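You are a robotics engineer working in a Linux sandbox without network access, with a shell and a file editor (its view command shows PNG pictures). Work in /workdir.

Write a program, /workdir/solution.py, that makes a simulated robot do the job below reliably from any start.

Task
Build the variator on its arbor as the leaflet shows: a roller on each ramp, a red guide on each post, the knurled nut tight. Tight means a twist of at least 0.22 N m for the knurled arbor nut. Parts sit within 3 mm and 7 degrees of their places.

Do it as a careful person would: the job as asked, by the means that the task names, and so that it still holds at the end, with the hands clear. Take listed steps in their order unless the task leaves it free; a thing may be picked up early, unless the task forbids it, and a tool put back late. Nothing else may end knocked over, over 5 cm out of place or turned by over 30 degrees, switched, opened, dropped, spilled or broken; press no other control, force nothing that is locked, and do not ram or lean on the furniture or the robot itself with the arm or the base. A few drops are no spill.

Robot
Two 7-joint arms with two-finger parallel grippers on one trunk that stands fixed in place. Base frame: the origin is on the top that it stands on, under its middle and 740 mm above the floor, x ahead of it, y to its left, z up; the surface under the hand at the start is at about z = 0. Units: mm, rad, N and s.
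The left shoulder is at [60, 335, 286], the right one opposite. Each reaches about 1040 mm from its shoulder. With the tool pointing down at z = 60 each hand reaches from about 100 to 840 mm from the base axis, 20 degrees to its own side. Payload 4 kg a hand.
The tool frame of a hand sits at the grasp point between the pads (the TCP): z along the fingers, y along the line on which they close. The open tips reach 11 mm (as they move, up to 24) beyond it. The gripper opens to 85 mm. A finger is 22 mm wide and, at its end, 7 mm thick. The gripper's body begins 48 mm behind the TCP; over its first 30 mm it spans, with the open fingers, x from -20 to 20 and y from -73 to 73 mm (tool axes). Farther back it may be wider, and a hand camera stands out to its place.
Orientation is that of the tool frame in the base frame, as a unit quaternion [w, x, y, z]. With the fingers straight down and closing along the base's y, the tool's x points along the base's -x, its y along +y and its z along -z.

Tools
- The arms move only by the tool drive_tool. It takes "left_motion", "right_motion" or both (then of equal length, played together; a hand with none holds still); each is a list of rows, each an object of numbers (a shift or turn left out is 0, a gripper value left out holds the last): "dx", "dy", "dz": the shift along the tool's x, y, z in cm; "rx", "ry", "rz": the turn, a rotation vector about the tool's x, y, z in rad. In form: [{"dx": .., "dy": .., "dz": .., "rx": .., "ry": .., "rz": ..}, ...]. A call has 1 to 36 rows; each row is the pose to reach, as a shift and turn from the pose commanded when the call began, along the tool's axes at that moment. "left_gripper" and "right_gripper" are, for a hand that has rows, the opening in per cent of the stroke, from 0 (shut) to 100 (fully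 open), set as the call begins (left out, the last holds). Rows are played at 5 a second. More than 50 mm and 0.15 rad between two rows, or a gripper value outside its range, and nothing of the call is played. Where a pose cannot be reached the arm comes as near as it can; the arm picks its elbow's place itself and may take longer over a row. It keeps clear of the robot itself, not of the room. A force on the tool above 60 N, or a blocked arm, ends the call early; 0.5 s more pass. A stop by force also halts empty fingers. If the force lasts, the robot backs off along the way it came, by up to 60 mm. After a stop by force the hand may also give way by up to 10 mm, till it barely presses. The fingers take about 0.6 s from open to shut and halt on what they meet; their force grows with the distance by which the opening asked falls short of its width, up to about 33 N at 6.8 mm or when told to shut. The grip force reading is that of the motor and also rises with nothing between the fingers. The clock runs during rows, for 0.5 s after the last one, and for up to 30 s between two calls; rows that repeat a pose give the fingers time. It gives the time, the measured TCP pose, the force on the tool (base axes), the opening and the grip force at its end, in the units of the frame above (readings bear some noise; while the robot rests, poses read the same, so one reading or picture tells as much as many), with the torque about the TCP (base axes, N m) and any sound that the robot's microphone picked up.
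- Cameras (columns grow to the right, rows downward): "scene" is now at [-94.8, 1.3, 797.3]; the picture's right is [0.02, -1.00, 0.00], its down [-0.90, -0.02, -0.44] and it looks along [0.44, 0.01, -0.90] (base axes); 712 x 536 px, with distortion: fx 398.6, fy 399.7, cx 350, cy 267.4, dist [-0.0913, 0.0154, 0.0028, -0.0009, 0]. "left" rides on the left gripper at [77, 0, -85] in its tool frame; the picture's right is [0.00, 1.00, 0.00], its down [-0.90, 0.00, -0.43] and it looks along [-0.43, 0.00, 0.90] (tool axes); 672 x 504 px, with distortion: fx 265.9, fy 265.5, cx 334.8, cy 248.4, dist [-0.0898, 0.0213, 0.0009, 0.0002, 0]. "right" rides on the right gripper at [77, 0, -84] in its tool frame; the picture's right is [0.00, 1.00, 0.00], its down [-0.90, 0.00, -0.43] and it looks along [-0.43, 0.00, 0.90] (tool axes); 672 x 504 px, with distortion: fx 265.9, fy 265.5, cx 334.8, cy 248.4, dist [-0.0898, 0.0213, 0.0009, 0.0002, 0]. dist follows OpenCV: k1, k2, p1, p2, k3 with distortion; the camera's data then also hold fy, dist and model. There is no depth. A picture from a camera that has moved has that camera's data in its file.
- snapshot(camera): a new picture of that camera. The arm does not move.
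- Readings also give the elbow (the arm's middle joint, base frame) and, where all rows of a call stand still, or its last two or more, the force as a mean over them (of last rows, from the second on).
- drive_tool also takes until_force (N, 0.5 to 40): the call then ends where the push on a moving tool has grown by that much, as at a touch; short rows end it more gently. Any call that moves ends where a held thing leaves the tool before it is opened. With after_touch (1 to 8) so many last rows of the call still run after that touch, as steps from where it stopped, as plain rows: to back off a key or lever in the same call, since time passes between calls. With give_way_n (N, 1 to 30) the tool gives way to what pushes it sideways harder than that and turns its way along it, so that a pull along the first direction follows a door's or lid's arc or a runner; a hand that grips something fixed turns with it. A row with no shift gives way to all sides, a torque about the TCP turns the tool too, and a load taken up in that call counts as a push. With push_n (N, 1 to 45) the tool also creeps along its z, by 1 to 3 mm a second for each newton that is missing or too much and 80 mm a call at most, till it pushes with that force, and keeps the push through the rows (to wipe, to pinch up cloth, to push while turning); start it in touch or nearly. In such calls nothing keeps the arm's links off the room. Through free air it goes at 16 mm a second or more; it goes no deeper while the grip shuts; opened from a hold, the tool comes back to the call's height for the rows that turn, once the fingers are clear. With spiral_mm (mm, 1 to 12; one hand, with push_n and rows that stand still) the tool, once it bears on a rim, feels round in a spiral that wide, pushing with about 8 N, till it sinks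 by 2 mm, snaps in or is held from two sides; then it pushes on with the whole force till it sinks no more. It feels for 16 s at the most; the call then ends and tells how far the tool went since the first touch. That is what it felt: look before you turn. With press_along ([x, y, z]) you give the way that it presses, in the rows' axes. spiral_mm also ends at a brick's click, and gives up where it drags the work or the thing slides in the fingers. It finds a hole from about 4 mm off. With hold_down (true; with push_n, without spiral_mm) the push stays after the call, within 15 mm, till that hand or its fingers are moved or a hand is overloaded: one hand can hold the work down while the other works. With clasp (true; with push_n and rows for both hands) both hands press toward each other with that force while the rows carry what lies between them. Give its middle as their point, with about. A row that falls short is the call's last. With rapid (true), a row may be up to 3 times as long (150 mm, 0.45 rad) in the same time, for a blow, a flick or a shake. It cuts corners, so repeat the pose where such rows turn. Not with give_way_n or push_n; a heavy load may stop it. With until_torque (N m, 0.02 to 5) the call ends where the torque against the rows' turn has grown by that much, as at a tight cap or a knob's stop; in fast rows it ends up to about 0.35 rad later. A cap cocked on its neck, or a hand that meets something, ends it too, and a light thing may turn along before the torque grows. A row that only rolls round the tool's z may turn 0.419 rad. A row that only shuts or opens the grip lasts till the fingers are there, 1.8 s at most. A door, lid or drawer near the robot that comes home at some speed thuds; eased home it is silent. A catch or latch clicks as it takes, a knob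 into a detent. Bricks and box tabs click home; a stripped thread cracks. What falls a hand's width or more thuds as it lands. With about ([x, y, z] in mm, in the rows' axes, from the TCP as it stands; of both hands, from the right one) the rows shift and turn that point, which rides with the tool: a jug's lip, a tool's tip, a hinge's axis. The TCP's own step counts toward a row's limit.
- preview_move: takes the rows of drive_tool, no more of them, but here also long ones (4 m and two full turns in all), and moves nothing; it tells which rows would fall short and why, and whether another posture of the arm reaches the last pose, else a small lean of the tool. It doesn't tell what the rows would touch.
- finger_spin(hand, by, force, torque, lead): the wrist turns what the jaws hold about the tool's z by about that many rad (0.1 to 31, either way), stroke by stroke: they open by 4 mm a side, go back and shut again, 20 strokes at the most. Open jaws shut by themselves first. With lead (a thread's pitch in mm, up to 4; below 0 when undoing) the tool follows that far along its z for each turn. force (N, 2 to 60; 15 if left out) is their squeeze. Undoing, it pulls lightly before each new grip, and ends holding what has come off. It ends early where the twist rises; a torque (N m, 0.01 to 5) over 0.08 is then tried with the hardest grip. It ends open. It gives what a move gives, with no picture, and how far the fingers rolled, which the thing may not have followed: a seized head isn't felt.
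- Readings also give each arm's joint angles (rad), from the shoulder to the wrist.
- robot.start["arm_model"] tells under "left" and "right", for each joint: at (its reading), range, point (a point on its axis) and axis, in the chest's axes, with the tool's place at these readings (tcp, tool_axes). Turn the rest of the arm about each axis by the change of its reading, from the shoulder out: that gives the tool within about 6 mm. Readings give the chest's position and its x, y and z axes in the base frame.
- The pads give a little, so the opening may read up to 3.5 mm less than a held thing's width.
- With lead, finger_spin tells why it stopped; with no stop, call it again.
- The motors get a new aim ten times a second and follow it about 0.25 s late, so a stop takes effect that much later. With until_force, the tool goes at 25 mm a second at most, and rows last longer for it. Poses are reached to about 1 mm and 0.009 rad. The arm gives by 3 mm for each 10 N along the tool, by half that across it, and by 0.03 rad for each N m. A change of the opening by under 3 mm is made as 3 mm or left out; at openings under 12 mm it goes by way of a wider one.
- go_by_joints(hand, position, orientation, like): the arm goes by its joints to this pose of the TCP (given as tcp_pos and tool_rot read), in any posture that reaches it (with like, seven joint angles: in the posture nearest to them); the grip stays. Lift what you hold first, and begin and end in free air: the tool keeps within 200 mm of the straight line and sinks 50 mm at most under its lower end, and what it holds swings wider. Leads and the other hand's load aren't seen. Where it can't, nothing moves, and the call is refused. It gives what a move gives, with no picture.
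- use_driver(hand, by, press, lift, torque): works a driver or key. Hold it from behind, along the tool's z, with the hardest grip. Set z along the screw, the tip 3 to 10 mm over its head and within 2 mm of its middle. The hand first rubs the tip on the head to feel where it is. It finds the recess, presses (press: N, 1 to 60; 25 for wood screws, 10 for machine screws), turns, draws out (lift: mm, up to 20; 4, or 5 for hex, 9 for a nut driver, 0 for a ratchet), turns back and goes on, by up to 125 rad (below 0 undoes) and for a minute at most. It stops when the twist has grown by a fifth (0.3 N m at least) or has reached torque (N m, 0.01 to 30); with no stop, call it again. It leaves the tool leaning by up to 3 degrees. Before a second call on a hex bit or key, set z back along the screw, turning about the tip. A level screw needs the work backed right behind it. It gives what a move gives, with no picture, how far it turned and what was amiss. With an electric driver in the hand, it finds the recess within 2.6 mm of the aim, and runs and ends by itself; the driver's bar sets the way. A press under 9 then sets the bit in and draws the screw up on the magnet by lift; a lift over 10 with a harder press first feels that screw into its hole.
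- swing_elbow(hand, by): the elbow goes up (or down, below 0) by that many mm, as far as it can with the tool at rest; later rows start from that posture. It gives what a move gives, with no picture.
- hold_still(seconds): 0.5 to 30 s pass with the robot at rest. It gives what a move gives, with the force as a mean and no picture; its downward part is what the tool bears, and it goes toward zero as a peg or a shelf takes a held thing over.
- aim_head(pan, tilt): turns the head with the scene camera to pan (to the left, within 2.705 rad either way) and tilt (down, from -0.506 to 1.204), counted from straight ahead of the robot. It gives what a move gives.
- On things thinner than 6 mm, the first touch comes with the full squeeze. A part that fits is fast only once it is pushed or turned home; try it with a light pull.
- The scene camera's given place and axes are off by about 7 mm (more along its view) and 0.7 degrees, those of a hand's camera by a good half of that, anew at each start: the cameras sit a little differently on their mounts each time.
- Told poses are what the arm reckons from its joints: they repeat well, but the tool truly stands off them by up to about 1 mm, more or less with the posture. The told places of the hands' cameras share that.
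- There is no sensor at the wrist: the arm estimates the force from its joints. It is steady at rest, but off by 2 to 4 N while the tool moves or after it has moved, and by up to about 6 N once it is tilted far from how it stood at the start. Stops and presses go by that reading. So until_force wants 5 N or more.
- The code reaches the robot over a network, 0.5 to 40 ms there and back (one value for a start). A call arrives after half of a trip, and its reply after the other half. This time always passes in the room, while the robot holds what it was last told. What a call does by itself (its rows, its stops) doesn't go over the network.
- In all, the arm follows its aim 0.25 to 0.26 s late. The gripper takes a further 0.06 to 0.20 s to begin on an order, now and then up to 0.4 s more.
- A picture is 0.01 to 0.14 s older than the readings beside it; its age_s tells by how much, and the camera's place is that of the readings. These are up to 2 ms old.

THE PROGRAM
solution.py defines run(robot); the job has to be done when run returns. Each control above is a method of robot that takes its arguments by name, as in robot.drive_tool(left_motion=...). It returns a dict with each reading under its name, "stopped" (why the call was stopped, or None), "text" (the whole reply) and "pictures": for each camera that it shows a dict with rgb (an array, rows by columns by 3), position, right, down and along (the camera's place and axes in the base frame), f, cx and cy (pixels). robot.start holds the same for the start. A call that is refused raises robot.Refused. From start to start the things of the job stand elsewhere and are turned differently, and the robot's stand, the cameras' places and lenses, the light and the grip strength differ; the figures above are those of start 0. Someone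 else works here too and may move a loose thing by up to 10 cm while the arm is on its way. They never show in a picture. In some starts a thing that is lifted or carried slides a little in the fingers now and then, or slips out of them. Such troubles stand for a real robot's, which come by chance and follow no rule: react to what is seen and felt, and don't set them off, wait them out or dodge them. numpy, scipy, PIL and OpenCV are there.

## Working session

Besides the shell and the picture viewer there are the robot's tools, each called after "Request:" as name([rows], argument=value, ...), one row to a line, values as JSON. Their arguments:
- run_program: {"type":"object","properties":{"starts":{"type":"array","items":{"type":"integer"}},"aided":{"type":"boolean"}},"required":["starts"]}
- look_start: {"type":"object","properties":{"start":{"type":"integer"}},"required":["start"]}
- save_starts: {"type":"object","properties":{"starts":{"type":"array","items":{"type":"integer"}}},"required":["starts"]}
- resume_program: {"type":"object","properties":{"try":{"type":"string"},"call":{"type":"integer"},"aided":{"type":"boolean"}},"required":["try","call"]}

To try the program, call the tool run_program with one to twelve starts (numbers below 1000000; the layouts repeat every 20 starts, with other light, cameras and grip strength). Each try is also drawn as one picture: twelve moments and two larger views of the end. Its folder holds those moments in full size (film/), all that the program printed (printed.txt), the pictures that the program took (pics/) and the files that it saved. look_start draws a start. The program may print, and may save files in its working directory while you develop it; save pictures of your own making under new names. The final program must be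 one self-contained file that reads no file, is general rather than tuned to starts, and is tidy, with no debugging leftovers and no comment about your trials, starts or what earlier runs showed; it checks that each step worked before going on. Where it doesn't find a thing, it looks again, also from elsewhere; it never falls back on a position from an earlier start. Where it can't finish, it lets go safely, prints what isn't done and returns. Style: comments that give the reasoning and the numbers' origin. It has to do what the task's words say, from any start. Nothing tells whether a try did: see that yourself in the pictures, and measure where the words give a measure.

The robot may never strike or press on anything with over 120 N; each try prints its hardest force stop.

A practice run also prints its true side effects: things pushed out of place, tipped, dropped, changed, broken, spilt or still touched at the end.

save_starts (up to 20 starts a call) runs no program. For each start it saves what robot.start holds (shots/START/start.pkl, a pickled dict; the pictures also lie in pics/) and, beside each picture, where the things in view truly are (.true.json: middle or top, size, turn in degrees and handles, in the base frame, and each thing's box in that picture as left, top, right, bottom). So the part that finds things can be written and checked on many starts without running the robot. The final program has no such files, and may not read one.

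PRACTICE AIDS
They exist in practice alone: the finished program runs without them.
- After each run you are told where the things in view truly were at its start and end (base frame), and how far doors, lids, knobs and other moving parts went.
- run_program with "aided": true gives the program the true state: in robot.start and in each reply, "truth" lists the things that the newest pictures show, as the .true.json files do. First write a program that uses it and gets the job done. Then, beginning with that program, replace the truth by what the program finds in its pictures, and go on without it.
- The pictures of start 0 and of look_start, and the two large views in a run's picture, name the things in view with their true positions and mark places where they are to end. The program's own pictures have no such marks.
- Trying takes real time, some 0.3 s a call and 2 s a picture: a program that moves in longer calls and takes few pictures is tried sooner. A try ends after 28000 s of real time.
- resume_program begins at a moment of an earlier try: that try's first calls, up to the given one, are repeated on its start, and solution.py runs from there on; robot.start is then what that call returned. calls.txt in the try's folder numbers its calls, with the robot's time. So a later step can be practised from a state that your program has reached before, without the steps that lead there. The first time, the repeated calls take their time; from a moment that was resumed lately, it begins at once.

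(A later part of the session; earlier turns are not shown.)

Request:
run_program(starts=[0,2,4,5,7,8,9,10,11,12,16,17], aided=true)

```text
start 0: the program ran to its end; ended at 928 s after 856 calls; force stops 0; side effects: none; picture: runs/017_start0/film.png
truly, at the start (base frame, mm): brass spacer middle [265.0, 230.0, 23.0], turned -90.0 degrees; drive boss middle [188.0, 66.0, 17.0], turned 124.0 degrees; variator pulley middle [395.0, 280.0, 33.0], turned -90.0 degrees; roller weight middle [255.0, -40.0, 21.0], turned -90.0 degrees; roller weight middle [255.0, -95.0, 21.0], turned -90.0 degrees; roller weight middle [255.0, -150.0, 21.0], turned -90.0 degrees; roller weight middle [310.0, -40.0, 21.0], turned -90.0 degrees; roller weight middle [310.0, -95.0, 21.0], turned -90.0 degrees; roller weight middle [310.0, -150.0, 21.0], turned -90.0 degrees; ramp plate middle [415.0, -80.0, 26.0], turned -90.0 degrees; slide guide middle [213.0, -167.0, 21.0], turned 121.0 degrees; slide guide middle [363.0, -280.0, 6.0], turned -138.0 degrees; slide guide middle [433.0, -236.0, 21.0], turned -19.0 degrees; arbor washer middle [435.0, -185.0, 22.0], turned -90.0 degrees; knurled arbor nut middle [156.0, 203.0, 8.0], turned 162.0 degrees; variator leaflet middle [609.0, 69.0, 133.0], turned -88.0 degrees
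truly, at the end (base frame, mm): variator pulley middle [360.0, 91.0, 78.0], turned -80.0 degrees; ramp plate middle [361.0, 90.0, 96.0], turned -80.0 degrees; slide guide middle [369.0, -189.0, 21.0], turned 113.0 degrees; slide guide middle [374.0, 126.0, 94.0], turned 71.0 degrees; slide guide middle [385.0, 61.0, 94.0], turned -50.0 degrees; arbor washer middle [435.0, -185.0, 22.0], turned -90.0 degrees; knurled arbor nut middle [156.0, 203.0, 8.0], turned 162.0 degrees; variator arbor middle [361.0, 90.0, 63.0], turned -90.0 degrees; variator parts board middle [350.0, 90.0, 13.0], turned -90.0 degrees; variator leaflet middle [609.0, 69.0, 133.0], turned -88.0 degrees
^^^^^^
  File "solution.py", line 1706, in run
    job.fit_part(todo[0])
    ~~~~~~~~~~~~^^^^^^^^^
  File "solution.py", line 1694, in fit_part
    raise RuntimeError("gave up")
RuntimeError: gave up

calls 856 real 1650 s cpu 215 s

start 2: the program ran to its end; ended at 752 s after 685 calls; force stops 0; side effects: none; picture: runs/017_start2/film.png
truly, at the start (base frame, mm): brass spacer middle [265.0, 280.0, 23.0], turned -90.0 degrees; drive boss middle [179.0, 144.0, 12.0], turned 86.0 degrees; variator pulley middle [395.0, 330.0, 33.0], turned -90.0 degrees; roller weight middle [255.0, 10.0, 21.0], turned -90.0 degrees; roller weight middle [255.0, -45.0, 21.0], turned -90.0 degrees; roller weight middle [255.0, -100.0, 21.0], turned -90.0 degrees; roller weight middle [310.0, 10.0, 21.0], turned -90.0 degrees; roller weight middle [310.0, -45.0, 21.0], turned -90.0 degrees; roller weight middle [310.0, -100.0, 21.0], turned -90.0 degrees; ramp plate middle [415.0, -30.0, 26.0], turned -90.0 degrees; slide guide middle [283.0, -197.0, 21.0], turned -130.0 degrees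; slide guide middle [341.0, -197.0, 21.0], turned 125.0 degrees; slide guide middle [489.0, -135.0, 21.0], turned 136.0 degrees; arbor washer middle [435.0, -135.0, 22.0], turned -90.0 degrees; knurled arbor nut middle [199.0, 415.0, 14.0], turned 25.0 degrees; variator leaflet middle [613.0, 101.0, 133.0], turned -91.0 degrees
truly, at the end (base frame, mm): variator pulley middle [360.0, 141.0, 78.0], turned -86.0 degrees; ramp plate middle [360.0, 140.0, 96.0], turned -86.0 degrees; slide guide middle [322.0, 138.0, 94.0], turned -176.0 degrees; knurled arbor nut middle [199.0, 415.0, 14.0], turned 25.0 degrees; variator arbor middle [360.0, 140.0, 63.0], turned -90.0 degrees; variator parts board middle [350.0, 140.0, 13.0], turned -90.0 degrees
^^^^^^^^^^^^^^^^^^^^
  File "solution.py", line 751, in follow
    raise Miss(f"the {self.name} arm was held up: {stopped or 'out of reach'}")
<run_path>.Miss: the right arm was held up: out of reach

calls 685 real 1363 s cpu 179 s

start 4: the program ran to its end; ended at 1577 s after 1090 calls; force stops 0; side effects: none; picture: runs/017_start4/film.png
truly, at the start (base frame, mm): brass spacer middle [265.0, 230.0, 23.0], turned -90.0 degrees; drive boss middle [177.0, 141.0, 12.0], turned -90.0 degrees; variator pulley middle [395.0, 280.0, 33.0], turned -90.0 degrees; roller weight middle [255.0, -40.0, 21.0], turned -90.0 degrees; roller weight middle [255.0, -95.0, 21.0], turned -90.0 degrees; roller weight middle [255.0, -150.0, 21.0], turned -90.0 degrees; roller weight middle [310.0, -40.0, 21.0], turned -90.0 degrees; roller weight middle [310.0, -95.0, 21.0], turned -90.0 degrees; roller weight middle [310.0, -150.0, 21.0], turned -90.0 degrees; ramp plate middle [415.0, -80.0, 26.0],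 turned -90.0 degrees; slide guide middle [176.0, -204.0, 6.0], turned -146.0 degrees; slide guide middle [338.0, -181.0, 21.0], turned 78.0 degrees; slide guide middle [397.0, -200.0, 21.0], turned -77.0 degrees; arbor washer middle [435.0, -185.0, 22.0], turned -90.0 degrees; knurled arbor nut middle [264.0, 290.0, 20.0], turned -71.0 degrees; variator arbor middle [360.0, 90.0, 63.0], turned -90.0 degrees
truly, at the end (base frame, mm): variator pulley middle [361.0, 91.0, 77.0], turned -96.0 degrees; roller weight middle [338.0, 81.0, 77.0], turned 25.0 degrees; ramp plate middle [360.0, 90.0, 96.0], turned -95.0 degrees; slide guide middle [236.0, 110.0, 21.0], turned 169.0 degrees; slide guide middle [376.0, 56.0, 93.0], turned -64.0 degrees; slide guide middle [383.0, 121.0, 93.0], turned 54.0 degrees; knurled arbor nut middle [360.0, 90.0, 112.0], turned -83.0 degrees; variator arbor middle [360.0, 90.0, 63.0], turned -90.0 degrees; variator parts board middle [350.0, 90.0, 13.0], turned -90.0 degrees; variator leaflet middle [607.0, 20.0, 133.0], turned -91.0 degrees

ValueError: Non-positive determinant (left-handed or null coordinate frame) in rotation matrix 0: [[ 8.03e+27 -1.40e+27  0.00e+00]
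 [-9.11e+26  1.59e+26  0.00e+00]
 [ 0.00e+00  0.00e+00  1.00e+00]].

calls 1090 real 2550 s cpu 448 s

start 5: the program ran to its end; ended at 997 s after 709 calls; force stops 0; side effects: none; picture: runs/017_start5/film.png
truly, at the start (base frame, mm): brass spacer middle [265.0, 230.0, 23.0], turned -90.0 degrees; drive boss middle [237.0, 335.0, 29.0], turned 71.0 degrees; variator pulley middle [395.0, 280.0, 33.0], turned -90.0 degrees; roller weight middle [255.0, -40.0, 21.0], turned -90.0 degrees; roller weight middle [255.0, -95.0, 21.0], turned -90.0 degrees; roller weight middle [255.0, -150.0, 21.0], turned -90.0 degrees; roller weight middle [310.0, -40.0, 21.0], turned -90.0 degrees; roller weight middle [310.0, -95.0, 21.0], turned -90.0 degrees; roller weight middle [310.0, -150.0, 21.0], turned -90.0 degrees; ramp plate middle [415.0, -80.0, 26.0], turned -90.0 degrees; slide guide middle [195.0, -266.0, 9.0], turned 120.0 degrees; slide guide middle [362.0, -272.0, 9.0], turned -89.0 degrees; slide guide middle [296.0, -243.0, 21.0], turned -34.0 degrees; arbor washer middle [435.0, -185.0, 22.0], turned -90.0 degrees; knurled arbor nut middle [192.0, 225.0, 8.0], turned -58.0 degrees; variator leaflet middle [619.0, 121.0, 133.0], turned -91.0 degrees
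truly, at the end (base frame, mm): variator pulley middle [360.0, 91.0, 77.0], turned -88.0 degrees; roller weight middle [339.0, 78.0, 77.0], turned -148.0 degrees; roller weight middle [361.0, 66.0, 77.0], turned -88.0 degrees; ramp plate middle [361.0, 90.0, 96.0], turned -89.0 degrees; slide guide middle [323.0, 90.0, 93.0], turned -179.0 degrees; slide guide middle [380.0, 58.0, 93.0], turned -59.0 degrees; slide guide middle [379.0, 125.0, 93.0], turned 61.0 degrees; arbor washer middle [360.0, 91.0, 103.0], turned -81.0 degrees; knurled arbor nut middle [360.0, 90.0, 112.0], turned -157.0 degrees
calls 709 real 1877 s cpu 203 s

start 7: the program ran to its end; ended at 735 s after 836 calls; force stops 0; side effects: none; picture: runs/017_start7/film.png
truly, at the start (base frame, mm): brass spacer middle [215.0, 180.0, 23.0], turned -90.0 degrees; drive boss middle [216.0, 129.0, 29.0], turned 54.0 degrees; variator pulley middle [345.0, 230.0, 33.0], turned -90.0 degrees; roller weight middle [205.0, -90.0, 21.0], turned -90.0 degrees; roller weight middle [205.0, -145.0, 21.0], turned -90.0 degrees; roller weight middle [205.0, -200.0, 21.0], turned -90.0 degrees; roller weight middle [260.0, -90.0, 21.0], turned -90.0 degrees; roller weight middle [260.0, -145.0, 21.0], turned -90.0 degrees; roller weight middle [260.0, -200.0, 21.0], turned -90.0 degrees; ramp plate middle [365.0, -130.0, 26.0], turned -90.0 degrees; slide guide middle [142.0, -290.0, 9.0], turned -102.0 degrees; slide guide middle [341.0, -297.0, 21.0], turned -20.0 degrees; slide guide middle [467.0, -226.0, 9.0], turned 80.0 degrees; arbor washer middle [385.0, -235.0, 22.0], turned -90.0 degrees; knurled arbor nut middle [173.0, 305.0, 20.0], turned -3.0 degrees; variator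 leaflet middle [563.0, 67.0, 133.0], turned -92.0 degrees
truly, at the end (base frame, mm): variator pulley middle [311.0, 40.0, 78.0], turned -92.0 degrees; ramp plate middle [310.0, 40.0, 96.0], turned -92.0 degrees; slide guide middle [142.0, -290.0, 9.0], turned -102.0 degrees; slide guide middle [341.0, -297.0, 21.0], turned -20.0 degrees; slide guide middle [467.0, -226.0, 9.0], turned 80.0 degrees; arbor washer middle [385.0, -235.0, 22.0], turned -90.0 degrees; knurled arbor nut middle [173.0, 305.0, 20.0], turned -3.0 degrees; variator leaflet middle [563.0, 67.0, 133.0], turned -92.0 degrees; variator arbor middle [310.0, 40.0, 63.0], turned -90.0 degrees; variator parts board middle [300.0, 40.0, 13.0], turned -90.0 degrees
^^^^^^
  File "solution.py", line 1706, in run
    job.fit_part(todo[0])
    ~~~~~~~~~~~~^^^^^^^^^
  File "solution.py", line 1694, in fit_part
    raise RuntimeError("gave up")
RuntimeError: gave up

calls 836 real 1388 s cpu 177 s

start 8: the program ran to its end; ended at 1054 s after 795 calls; force stops 1, the hardest at 60 N; side effects: none; picture: runs/017_start8/film.png
truly, at the start (base frame, mm): brass spacer middle [265.0, 230.0, 23.0], turned -90.0 degrees; drive boss middle [251.0, 346.0, 29.0], turned 38.0 degrees; variator pulley middle [395.0, 280.0, 33.0], turned -90.0 degrees; roller weight middle [255.0, -40.0, 21.0], turned -90.0 degrees; roller weight middle [255.0, -95.0, 21.0], turned -90.0 degrees; roller weight middle [255.0, -150.0, 21.0], turned -90.0 degrees; roller weight middle [310.0, -40.0, 21.0], turned -90.0 degrees; roller weight middle [310.0, -95.0, 21.0], turned -90.0 degrees; roller weight middle [310.0, -150.0, 21.0], turned -90.0 degrees; ramp plate middle [415.0, -80.0, 26.0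], turned -90.0 degrees; slide guide middle [257.0, 0.0, 21.0], turned 75.0 degrees; slide guide middle [373.0, -170.0, 21.0], turned 65.0 degrees; slide guide middle [441.0, -241.0, 21.0], turned 61.0 degrees; arbor washer middle [435.0, -185.0, 22.0], turned -90.0 degrees; knurled arbor nut middle [184.0, 221.0, 8.0], turned 154.0 degrees; variator leaflet middle [600.0, 90.0, 133.0], turned -90.0 degrees
truly, at the end (base frame, mm): variator pulley middle [360.0, 91.0, 77.0], turned -88.0 degrees; roller weight middle [340.0, 77.0, 77.0], turned -148.0 degrees; roller weight middle [362.0, 66.0, 77.0], turned -88.0 degrees; ramp plate middle [361.0, 90.0, 96.0], turned -87.0 degrees; slide guide middle [381.0, 58.0, 93.0], turned -58.0 degrees; slide guide middle [378.0, 124.0, 93.0], turned 63.0 degrees; slide guide middle [322.0, 89.0, 93.0], turned -177.0 degrees; arbor washer middle [360.0, 90.0, 103.0], turned -8.0 degrees; knurled arbor nut middle [360.0, 90.0, 112.0], turned 60.0 degrees
calls 795 real 1895 s cpu 187 s

start 9: the program ran to its end; ended at 200 s after 148 calls; force stops 0; side effects: none; picture: runs/017_start9/film.png
truly, at the start (base frame, mm): brass spacer middle [215.0, 230.0, 23.0], turned -90.0 degrees; drive boss middle [128.0, 295.0, 12.0], turned -91.0 degrees; variator pulley middle [345.0, 280.0, 33.0], turned -90.0 degrees; roller weight middle [205.0, -40.0, 21.0], turned -90.0 degrees; roller weight middle [205.0, -95.0, 21.0], turned -90.0 degrees; roller weight middle [205.0, -150.0, 21.0], turned -90.0 degrees; roller weight middle [260.0, -40.0, 21.0], turned -90.0 degrees; roller weight middle [260.0, -95.0, 21.0], turned -90.0 degrees; roller weight middle [260.0, -150.0, 21.0], turned -90.0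 degrees; ramp plate middle [365.0, -80.0, 26.0], turned -90.0 degrees; slide guide middle [175.0, -8.0, 21.0], turned -81.0 degrees; slide guide middle [288.0, -278.0, 9.0], turned 92.0 degrees; slide guide middle [337.0, -175.0, 21.0], turned -151.0 degrees; arbor washer middle [385.0, -185.0, 22.0], turned -90.0 degrees; knurled arbor nut middle [137.0, 338.0, 8.0], turned -175.0 degrees; variator leaflet middle [563.0, 144.0, 133.0], turned -90.0 degrees
truly, at the end (base frame, mm): brass spacer middle [310.0, 90.0, 55.0], turned -100.0 degrees; drive boss middle [128.0, 295.0, 12.0], turned -91.0 degrees; variator pulley middle [345.0, 280.0, 33.0], turned -90.0 degrees; roller weight middle [205.0, -40.0, 21.0], turned -90.0 degrees; roller weight middle [205.0, -95.0, 21.0], turned -90.0 degrees; roller weight middle [205.0, -150.0, 21.0], turned -90.0 degrees; roller weight middle [260.0, -40.0, 21.0], turned -90.0 degrees; roller weight middle [260.0, -95.0, 21.0], turned -90.0 degrees; roller weight middle [260.0, -150.0, 21.0], turned -90.0 degrees; ramp plate middle [365.0, -80.0, 26.0], turned -90.0 degrees; slide guide middle [175.0, -8.0, 21.0], turned -81.0 degrees; slide guide middle [288.0, -278.0, 9.0], turned 92.0 degrees; slide guide middle [337.0, -175.0, 21.0], turned -151.0 degrees; arbor washer middle [385.0, -185.0, 22.0], turned -90.0 degrees; knurled arbor nut middle [137.0, 338.0, 8.0], turned -175.0 degrees; variator parts board middle [300.0, 90.0, 13.0], turned -90.0 degrees
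^^^^^^^^^^^^^^^^^^^^
  File "solution.py", line 751, in follow
    raise Miss(f"the {self.name} arm was held up: {stopped or 'out of reach'}")
<run_path>.Miss: the right arm was held up: out of reach

calls 148 real 588 s cpu 86 s

start 10: the program ran to its end; ended at 734 s after 492 calls; force stops 0; side effects: none; picture: runs/017_start10/film.png
truly, at the start (base frame, mm): brass spacer middle [265.0, 230.0, 23.0], turned -90.0 degrees; drive boss middle [214.0, 210.0, 29.0], turned 36.0 degrees; variator pulley middle [395.0, 280.0, 33.0], turned -90.0 degrees; roller weight middle [255.0, -40.0, 21.0], turned -90.0 degrees; roller weight middle [255.0, -95.0, 21.0], turned -90.0 degrees; roller weight middle [255.0, -150.0, 21.0], turned -90.0 degrees; roller weight middle [310.0, -40.0, 21.0], turned -90.0 degrees; roller weight middle [310.0, -95.0, 21.0], turned -90.0 degrees; roller weight middle [310.0, -150.0, 21.0], turned -90.0 degrees; ramp plate middle [415.0, -80.0, 26.0], turned -90.0 degrees; slide guide middle [181.0, 14.0, 9.0], turned -38.0 degrees; slide guide middle [299.0, 0.0, 21.0], turned -143.0 degrees; slide guide middle [537.0, -217.0, 6.0], turned 31.0 degrees; arbor washer middle [435.0, -185.0, 22.0], turned -90.0 degrees; knurled arbor nut middle [179.0, 351.0, 8.0], turned 13.0 degrees; variator leaflet middle [609.0, 95.0, 133.0], turned -90.0 degrees
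truly, at the end (base frame, mm): brass spacer middle [360.0, 91.0, 55.0], turned -163.0 degrees; drive boss middle [214.0, 210.0, 29.0], turned 36.0 degrees; variator pulley middle [395.0, 280.0, 33.0], turned -90.0 degrees; roller weight middle [255.0, -40.0, 21.0], turned -90.0 degrees; roller weight middle [255.0, -95.0, 21.0], turned -90.0 degrees; roller weight middle [255.0, -150.0, 21.0], turned -90.0 degrees; roller weight middle [310.0, -40.0, 21.0], turned -90.0 degrees; roller weight middle [310.0, -95.0, 21.0], turned -90.0 degrees; roller weight middle [310.0, -150.0, 21.0], turned -90.0 degrees; ramp plate middle [415.0, -80.0, 26.0], turned -90.0 degrees; slide guide middle [181.0, 14.0, 9.0], turned -38.0 degrees; slide guide middle [299.0, 0.0, 21.0], turned -143.0 degrees; slide guide middle [537.0, -217.0, 6.0], turned 31.0 degrees; arbor washer middle [435.0, -185.0, 22.0], turned -90.0 degrees; knurled arbor nut middle [179.0, 351.0, 8.0], turned 13.0 degrees
^^^^^^
  File "solution.py", line 1706, in run
    job.fit_part(todo[0])
    ~~~~~~~~~~~~^^^^^^^^^
  File "solution.py", line 1694, in fit_part
    raise RuntimeError("gave up")
RuntimeError: gave up

calls 492 real 1643 s cpu 554 s

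start 11: the program ran to its end; ended at 1338 s after 790 calls; force stops 0; side effects: none; picture: runs/017_start11/film.png
truly, at the start (base frame, mm): brass spacer middle [265.0, 230.0, 23.0], turned -90.0 degrees; drive boss middle [162.0, -4.0, 17.0], turned -79.0 degrees; variator pulley middle [395.0, 280.0, 33.0], turned -90.0 degrees; roller weight middle [255.0, -40.0, 21.0], turned -90.0 degrees; roller weight middle [255.0, -95.0, 21.0], turned -90.0 degrees; roller weight middle [255.0, -150.0, 21.0], turned -90.0 degrees; roller weight middle [310.0, -40.0, 21.0], turned -90.0 degrees; roller weight middle [310.0, -95.0, 21.0], turned -90.0 degrees; roller weight middle [310.0, -150.0, 21.0], turned -90.0 degrees; ramp plate middle [415.0, -80.0, 26.0], turned -90.0 degrees; slide guide middle [199.0, -144.0, 8.0], turned 91.0 degrees; slide guide middle [488.0, -237.0, 21.0], turned 117.0 degrees; slide guide middle [376.0, -277.0, 9.0], turned 30.0 degrees; arbor washer middle [435.0, -185.0, 22.0], turned -90.0 degrees; knurled arbor nut middle [176.0, 239.0, 8.0], turned -127.0 degrees; variator leaflet middle [603.0, 110.0, 133.0], turned -90.0 degrees
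truly, at the end (base frame, mm): variator pulley middle [360.0, 90.0, 78.0], turned -92.0 degrees; ramp plate middle [360.0, 90.0, 96.0], turned -91.0 degrees; slide guide middle [380.0, 122.0, 94.0], turned 59.0 degrees; slide guide middle [378.0, 57.0, 94.0], turned -62.0 degrees; slide guide middle [323.0, 91.0, 94.0], turned 178.0 degrees; arbor washer middle [360.0, 90.0, 104.0], turned -84.0 degrees; knurled arbor nut middle [360.0, 90.0, 120.0], turned 30.0 degrees; variator arbor middle [360.0, 90.0, 63.0], turned -90.0 degrees; variator parts board middle [350.0, 90.0, 13.0], turned -90.0 degrees; variator leaflet middle [603.0, 110.0, 133.0], turned -90.0 degrees
^^^^^^^^^^^^^^^^^^^^^^^^^^^^^^^^^^^^^^^^^^^^^^^^^^^^^^
  File "solution.py", line 885, in travel
    raise Miss(f"no clear way for the {arm.name} arm")
<run_path>.Miss: no clear way for the right arm

calls 790 real 2583 s cpu 260 s

start 12: the program ran to its end; ended at 362 s after 346 calls; force stops 0; side effects: none; picture: runs/017_start12/film.png
truly, at the start (base frame, mm): brass spacer middle [215.0, 180.0, 23.0], turned -90.0 degrees; drive boss middle [170.0, 372.0, 29.0], turned -89.0 degrees; variator pulley middle [345.0, 230.0, 33.0], turned -90.0 degrees; roller weight middle [205.0, -90.0, 21.0], turned -90.0 degrees; roller weight middle [205.0, -145.0, 21.0], turned -90.0 degrees; roller weight middle [205.0, -200.0, 21.0], turned -90.0 degrees; roller weight middle [260.0, -90.0, 21.0], turned -90.0 degrees; roller weight middle [260.0, -145.0, 21.0], turned -90.0 degrees; roller weight middle [260.0, -200.0, 21.0], turned -90.0 degrees; ramp plate middle [365.0, -130.0, 26.0], turned -90.0 degrees; slide guide middle [137.0, -272.0, 9.0], turned 48.0 degrees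; slide guide middle [426.0, -259.0, 21.0], turned 107.0 degrees; slide guide middle [447.0, -229.0, 9.0], turned 178.0 degrees; arbor washer middle [385.0, -235.0, 22.0], turned -90.0 degrees; knurled arbor nut middle [150.0, 168.0, 14.0], turned 13.0 degrees; variator leaflet middle [553.0, 98.0, 133.0], turned -90.0 degrees
truly, at the end (base frame, mm): brass spacer middle [310.0, 40.0, 55.0], turned -98.0 degrees; drive boss middle [170.0, 372.0, 29.0], turned -89.0 degrees; variator pulley middle [345.0, 230.0, 33.0], turned -90.0 degrees; roller weight middle [205.0, -90.0, 21.0], turned -90.0 degrees; roller weight middle [205.0, -145.0, 21.0], turned -90.0 degrees; roller weight middle [205.0, -200.0, 21.0], turned -90.0 degrees; roller weight middle [260.0, -90.0, 21.0], turned -90.0 degrees; roller weight middle [260.0, -145.0, 21.0], turned -90.0 degrees; roller weight middle [260.0, -200.0, 21.0], turned -90.0 degrees; ramp plate middle [365.0, -130.0, 26.0], turned -90.0 degrees; slide guide middle [137.0, -272.0, 9.0], turned 48.0 degrees; slide guide middle [426.0, -259.0, 21.0], turned 107.0 degrees; slide guide middle [447.0, -229.0, 9.0], turned 178.0 degrees; arbor washer middle [385.0, -235.0, 22.0], turned -90.0 degrees; knurled arbor nut middle [150.0, 168.0, 14.0], turned 13.0 degrees; variator leaflet middle [553.0, 98.0, 133.0], turned -90.0 degrees
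^^^^^^
  File "solution.py", line 1706, in run
    job.fit_part(todo[0])
    ~~~~~~~~~~~~^^^^^^^^^
  File "solution.py", line 1694, in fit_part
    raise RuntimeError("gave up")
RuntimeError: gave up

calls 346 real 750 s cpu 112 s

start 16: the program ran to its end; ended at 1223 s after 738 calls; force stops 0; side effects: none; picture: runs/017_start16/film.png
truly, at the start (base frame, mm): brass spacer middle [265.0, 180.0, 23.0], turned -90.0 degrees; drive boss middle [240.0, 115.0, 29.0], turned -136.0 degrees; variator pulley middle [395.0, 230.0, 33.0], turned -90.0 degrees; roller weight middle [255.0, -90.0, 21.0], turned -90.0 degrees; roller weight middle [255.0, -145.0, 21.0], turned -90.0 degrees; roller weight middle [255.0, -200.0, 21.0], turned -90.0 degrees; roller weight middle [310.0, -90.0, 21.0], turned -90.0 degrees; roller weight middle [310.0, -145.0, 21.0], turned -90.0 degrees; roller weight middle [310.0, -200.0, 21.0], turned -90.0 degrees; ramp plate middle [415.0, -130.0, 26.0], turned -90.0 degrees; slide guide middle [192.0, -219.0, 9.0], turned 61.0 degrees; slide guide middle [351.0, -302.0, 21.0], turned 159.0 degrees; slide guide middle [474.0, -223.0, 21.0], turned 162.0 degrees; arbor washer middle [435.0, -235.0, 22.0], turned -90.0 degrees; knurled arbor nut middle [175.0, 228.0, 8.0], turned -47.0 degrees; variator arbor middle [360.0, 40.0, 63.0], turned -90.0 degrees
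truly, at the end (base frame, mm): variator pulley middle [361.0, 40.0, 78.0], turned -92.0 degrees; ramp plate middle [360.0, 40.0, 96.0], turned -92.0 degrees; slide guide middle [378.0, 7.0, 94.0], turned -62.0 degrees; slide guide middle [322.0, 41.0, 94.0], turned 178.0 degrees; slide guide middle [380.0, 72.0, 94.0], turned 58.0 degrees; arbor washer middle [360.0, 41.0, 104.0], turned -65.0 degrees; knurled arbor nut middle [360.0, 40.0, 120.0], turned 125.0 degrees; variator arbor middle [360.0, 40.0, 63.0], turned -90.0 degrees; variator parts board middle [350.0, 40.0, 13.0], turned -90.0 degrees; variator leaflet middle [619.0, 79.0, 133.0], turned -89.0 degrees
^^^^^^^^^^^^^^^^^^^^^^^^^^^^^^^^^^^^^^^^^^^^^^^^^^^^^^
  File "solution.py", line 885, in travel
    raise Miss(f"no clear way for the {arm.name} arm")
<run_path>.Miss: no clear way for the right arm

calls 738 real 2406 s cpu 213 s

start 17: the program ran to its end; ended at 1213 s after 749 calls; force stops 0; side effects: none; picture: runs/017_start17/film.png
truly, at the start (base frame, mm): brass spacer middle [265.0, 230.0, 23.0], turned -90.0 degrees; drive boss middle [164.0, 114.0, 17.0], turned -46.0 degrees; variator pulley middle [395.0, 280.0, 33.0], turned -90.0 degrees; roller weight middle [255.0, -40.0, 21.0], turned -90.0 degrees; roller weight middle [255.0, -95.0, 21.0], turned -90.0 degrees; roller weight middle [255.0, -150.0, 21.0], turned -90.0 degrees; roller weight middle [310.0, -40.0, 21.0], turned -90.0 degrees; roller weight middle [310.0, -95.0, 21.0], turned -90.0 degrees; roller weight middle [310.0, -150.0, 21.0], turned -90.0 degrees; ramp plate middle [415.0, -80.0, 26.0], turned -90.0 degrees; slide guide middle [189.0, -215.0, 9.0], turned -52.0 degrees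; slide guide middle [387.0, -178.0, 21.0], turned 166.0 degrees; slide guide middle [475.0, -212.0, 21.0], turned 140.0 degrees; arbor washer middle [435.0, -185.0, 22.0], turned -90.0 degrees; knurled arbor nut middle [200.0, 165.0, 14.0], turned 176.0 degrees; variator leaflet middle [608.0, 79.0, 133.0], turned -90.0 degrees
truly, at the end (base frame, mm): variator pulley middle [360.0, 91.0, 78.0], turned -89.0 degrees; ramp plate middle [361.0, 91.0, 96.0], turned -89.0 degrees; slide guide middle [379.0, 125.0, 94.0], turned 61.0 degrees; slide guide middle [323.0, 90.0, 94.0], turned -179.0 degrees; slide guide middle [380.0, 58.0, 94.0], turned -59.0 degrees; arbor washer middle [361.0, 90.0, 104.0], turned -87.0 degrees; knurled arbor nut middle [360.0, 90.0, 120.0], turned -104.0 degrees; variator arbor middle [360.0, 90.0, 63.0], turned -90.0 degrees; variator parts board middle [350.0, 90.0, 13.0], turned -90.0 degrees; variator leaflet middle [608.0, 79.0, 133.0], turned -90.0 degrees
^^^^^^^^^^^^^^^^^^^^^^^^^^^^^^^^^^^^^^^^^^^^^^^^^^^^^^^
  File "solution.py", line 885, in travel
    raise Miss(f"no clear way for the {arm.name} arm")
<run_path>.Miss: no clear way for the left arm

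calls 749 real 2389 s cpu 179 s
```

```bash
cd /workdir && cat > /tmp/l.sh <<'E'
#!/bin/bash
# l.sh RUN FROMCHECKPOINT NLINES : compact log
awk -v k="CHECKPOINT $2 " 'index($0,k){f=1} f' runs/$1/log.txt | grep -v -E "held true|  stack|hover|pause|  pulley \[|  ramp plate \[|     re |^  +(File|~|try|job|\^|raise|self|arm|path|bench|return|_after|b\.)" | sed 's/  */ /g; s/stopped in row//; s/; the commanded.*//; s/the force on the tool changed by as much as was asked/touch/' | cut -c1-${4:-170} | head -${3:-60}
E
chmod +x /tmp/l.sh; for s in 5 8 4; do grep -E "TORQUE|UNDO|^\[[0-9]* [0-9]*s\] \[" runs/017_start$s/log.txt | cut -c1-400; done; echo; /tmp/l.sh 017_start11 14 30; /tmp/l.sh 017_start17 14 22
```

```text
[705 989s] TORQUE 1 [ 0.    0.21  0.05  0.2   0.25  0.23  0.16  0.23  0.21  0.14 -0.04  0.08  0.09  0.09  0.07] [ 0.    0.89  2.06  3.13  4.29  5.82  6.98  8.32  9.39 10.92 12.07 12.89 14.41 15.49 17.01]
[791 1045s] TORQUE 1 [-0.03  0.18  0.27  0.25  0.23  0.29  0.27  0.18  0.14  0.16  0.15  0.06  0.27  0.3   0.29] [ 0.    0.27  1.43  2.95  4.29  4.92  6.53  8.05  8.95 10.29 11.63 12.44 14.23 14.67 15.75]

[679 816s] CHECKPOINT 14 missing [] cpu 235
[688 823s] FOUND nut [175.35 238.94 7.5 ] tilt 0 yaw 161.8 m 0.62 true-est [0.65 0.06 0.5 ] tilt 0 yaw -127.0
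[688 823s] plan right cost 1.0 span 34 seat rise 0.0 lean 0.00 [ 0. -0. 18.54]
[697 840s] grip [ 0.58 -0.17 -0.04] width 33.2 34 [-1.5 0.1 0.5]
[701 844s] stop: drive_tool  7 (right hand): the held thing left the tool
[701 844s] PRINT the right arm was held up:  7 (right hand): the held thing left the tool
[711 850s] PRINT The nut is not where it was; looking round there.
[729 881s] FOUND nut [276.98 181.84 19.5 ] tilt 0 yaw -129.5 m 0.64 true-est [0.02 0.16 0.5 ] tilt 0 yaw -129.0
[729 881s] plan right cost 0.7 span 34 seat rise 0.0 lean 0.00 [-0. 0. 18.54]
[735 889s] grip [ 0.2 -0.26 0.16] width 32.7 34 [-0.8 -1.5 -0.5]
[740 894s] load 0.33 [-0.4 -0.36 -0.22] [-0.03 -1.15 -0. ] w 32.7
[740 894s] put seat [359.68 90.27 112.5 ] rise 0.0 lean 0.01
[742 898s] stop: drive_tool  11 (right hand): touch
[742 898s] nut down True [-0.09 -0.31 7.71] [ 0.3 0.5 -0.9]
[744 962s] spin [ 0.31 -0.21 5.61] [-2.1 0.9 -2. ] 50.5 {'stopped': None, 'time_s': 962.1, 'fingers rolled': 16.232, 'strokes': 6, 'pictures': {}}
[746 1022s] spin [-0.59 -0.71 4.11] [-0.5 -1.2 -0.1] 50.5 {'stopped': None, 'time_s': 1021.5, 'fingers rolled': 12.566, 'strokes': 5, 'pictures': {}}
[748 1075s] stop: finger_spin the twist at the wrist rose to the torque asked for
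[748 1075s] spin [-0.09 -0.01 2.61] [ 0.1 0. -0.7] 50.5 {'stopped': 'the twist at the wrist rose to the torque asked for', 'time_s': 1075.1, 'fingers rolled': 8.762, 'str
[759 1084s] FOUND nut [360.09 90.16 112.34] tilt 0 yaw 39.5 m 0.61 true-est [-0.09 -0.16 -0.34] tilt 0 yaw -150.0
[759 1084s] seat off [ 0.42 -0.11 -0.16] angle 0.0
[759 1084s] CHECKPOINT 15 missing [] cpu 259
[779 1107s] TORQUE -1 [-0.19 -0.35 -0.33 -0.36 -0.24 -0.28 -0.16 -0.3 -0.2 -0.26 -0.28 -0.23 -0.26 -0.21 -0.23] [ 0. -0.09 -1.61 -2.78 -3.94 -5.28 -6.45 -7.61 -9.13 -10.5
[781 1177s] UNDO [0.32 0.13 3.06] 51.3 ['time_s: 1177.3', 'fingers rolled: -12.758', 'strokes: 6']
[782 1177s] [([360.0, 90.0, 115.0], 0)]
[783 1246s] UNDO [ 0.22 -0.77 5.56] 50.5 ['time_s: 1246.5', 'fingers rolled: -12.566', 'strokes: 5']
[784 1246s] [([360.0, 90.0, 117.0], 0)]
[785 1316s] UNDO [ 0.82 -0.07 8.06] 50.5 ['time_s: 1315.6', 'fingers rolled: -12.566', 'strokes: 5']
[786 1316s] [([360.0, 90.0, 120.0], 0)]
[787 1335s] stop: finger_spin it has come off its thread and is still held
[787 1335s] UNDO [ 0.82 -0.77 13.86] 32.7 ['time_s: 1334.8', 'fingers rolled: -3.142', 'strokes: 2', 'stopped: it has come off its thread and is still held']
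[616 663s] CHECKPOINT 14 missing [] cpu 166
[625 670s] FOUND nut [199.04 164.78 14.37] tilt 41 yaw 177.9 m 0.36 true-est [ 0.96 0.22 -0.37] tilt 36 yaw 176.0
[625 670s] plan right cost 6.7 span 34 stage rise 0.75 lean 0.19 [ 0. 0. 21.54]
[634 690s] grip [-0.89 -0.43 0.28] width 34.0 34 [2.5 0. 2.9]
[639 694s] load 0.38 [-0.14 -0.01 0.06] [-0.06 -0.25 0.23] w 34.0
[639 694s] put stage [171. -72. 8.25] rise 0.75 lean 0.52
[642 698s] down False [-0.2 -0.37 0.04] [-1.4 0.9 5.4]
[654 708s] FOUND nut [171.36 -72.38 7.5 ] tilt 0 yaw 103.6 m 0.46 true-est [-0.36 0.38 0.5 ] tilt 0 yaw -160.0
[654 708s] plan left cost 0.9 span 34 seat rise 0.0 lean 0.00 [ 0. -0. 18.54]
[664 727s] grip [ 0.05 -0.51 0.46] width 33.7 34 [-0.3 0.5 -0.9]
[669 733s] load 0.46 [-0.26 -0.07 -0.12] [-0.16 -1.05 -0.01] w 33.7
[669 733s] put seat [360.34 91.17 112.5 ] rise 0.0 lean 0.01
[671 737s] stop: drive_tool  9 (left hand): touch
[671 737s] nut down True [-0.59 -0.38 7.62] [-1.8 1. -0.8]
[673 803s] spin [-0.99 1.02 5.22] [-1. 0.2 -1.7] 50.3 {'stopped': None, 'time_s': 802.8, 'fingers rolled': 16.406, 'strokes': 6, 'pictures': {}}
[675 863s] spin [-0.39 -0.48 3.22] [-0.9 1.1 -1.1] 50.3 {'stopped': None, 'time_s': 862.8, 'fingers rolled': 12.566, 'strokes': 5, 'pictures': {}}
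[677 928s] stop: finger_spin the twist at the wrist rose to the torque asked for
[677 928s] spin [-0.49 0.02 1.62] [-2. 0.4 0.4] 50.0 {'stopped': 'the twist at the wrist rose to the torque asked for', 'time_s': 928.5, 'fingers rolled': 9.861, 'strokes
[688 938s] FOUND nut [360.09 90.24 113.56] tilt 0 yaw -132.9 m 0.61 true-est [-0.09 -0.24 -1.56] tilt 0 yaw -140.0
[688 938s] seat off [-0.26 -0.93 1.06] angle 0.0
[688 938s] CHECKPOINT 15 missing [] cpu 177
[708 961s] TORQUE -1 [ 0.21 0.09 0.11 0.02 -0.12 -0.17 -0.12 -0.11 -0.27 -0.3 -0.29 -0.23 -0.22 -0.24 -0.23] [ 0. -0.63 -1.9 -2.97 -4.17 -5.25 -6.07 -7.15 -7.97 -9.04 -10
```

```bash
cd /workdir && ls && wc -l src/*.py && ls dev && ls -d tries/* 2>/dev/null | tail -15; cat /tmp/l.sh
```

```text
build.py
dev
pics
resume.py
runs
shots
solution.py
src
start0
truths.txt
  185 src/10_geometry.py
  132 src/20_shapes.py
   93 src/25_kinds.py
  200 src/30_vision.py
  166 src/40_arm.py
  209 src/50_bench.py
  258 src/60_finding.py
  197 src/70_planning.py
  269 src/80_job.py
 1709 total
ba.py
base.py
cal004.pkl
cam.py
col.py
dims.py
dims2.py
ed.py
fing.py
fix.py
kin.py
lib.py
p_job.py
p_survey.py
rec.py
swiv.py
x_nut.py
#!/bin/bash
# l.sh RUN FROMCHECKPOINT NLINES : compact log
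awk -v k="CHECKPOINT $2 " 'index($0,k){f=1} f' runs/$1/log.txt | grep -v -E "held true|  stack|hover|pause|  pulley \[|  ramp plate \[|     re |^  +(File|~|try|job|\^|raise|self|arm|path|bench|return|_after|b\.)" | sed 's/  */ /g; s/stopped in row//; s/; the commanded.*//; s/the force on the tool changed by as much as was asked/touch/' | cut -c1-${4:-170} | head -${3:-60}
```

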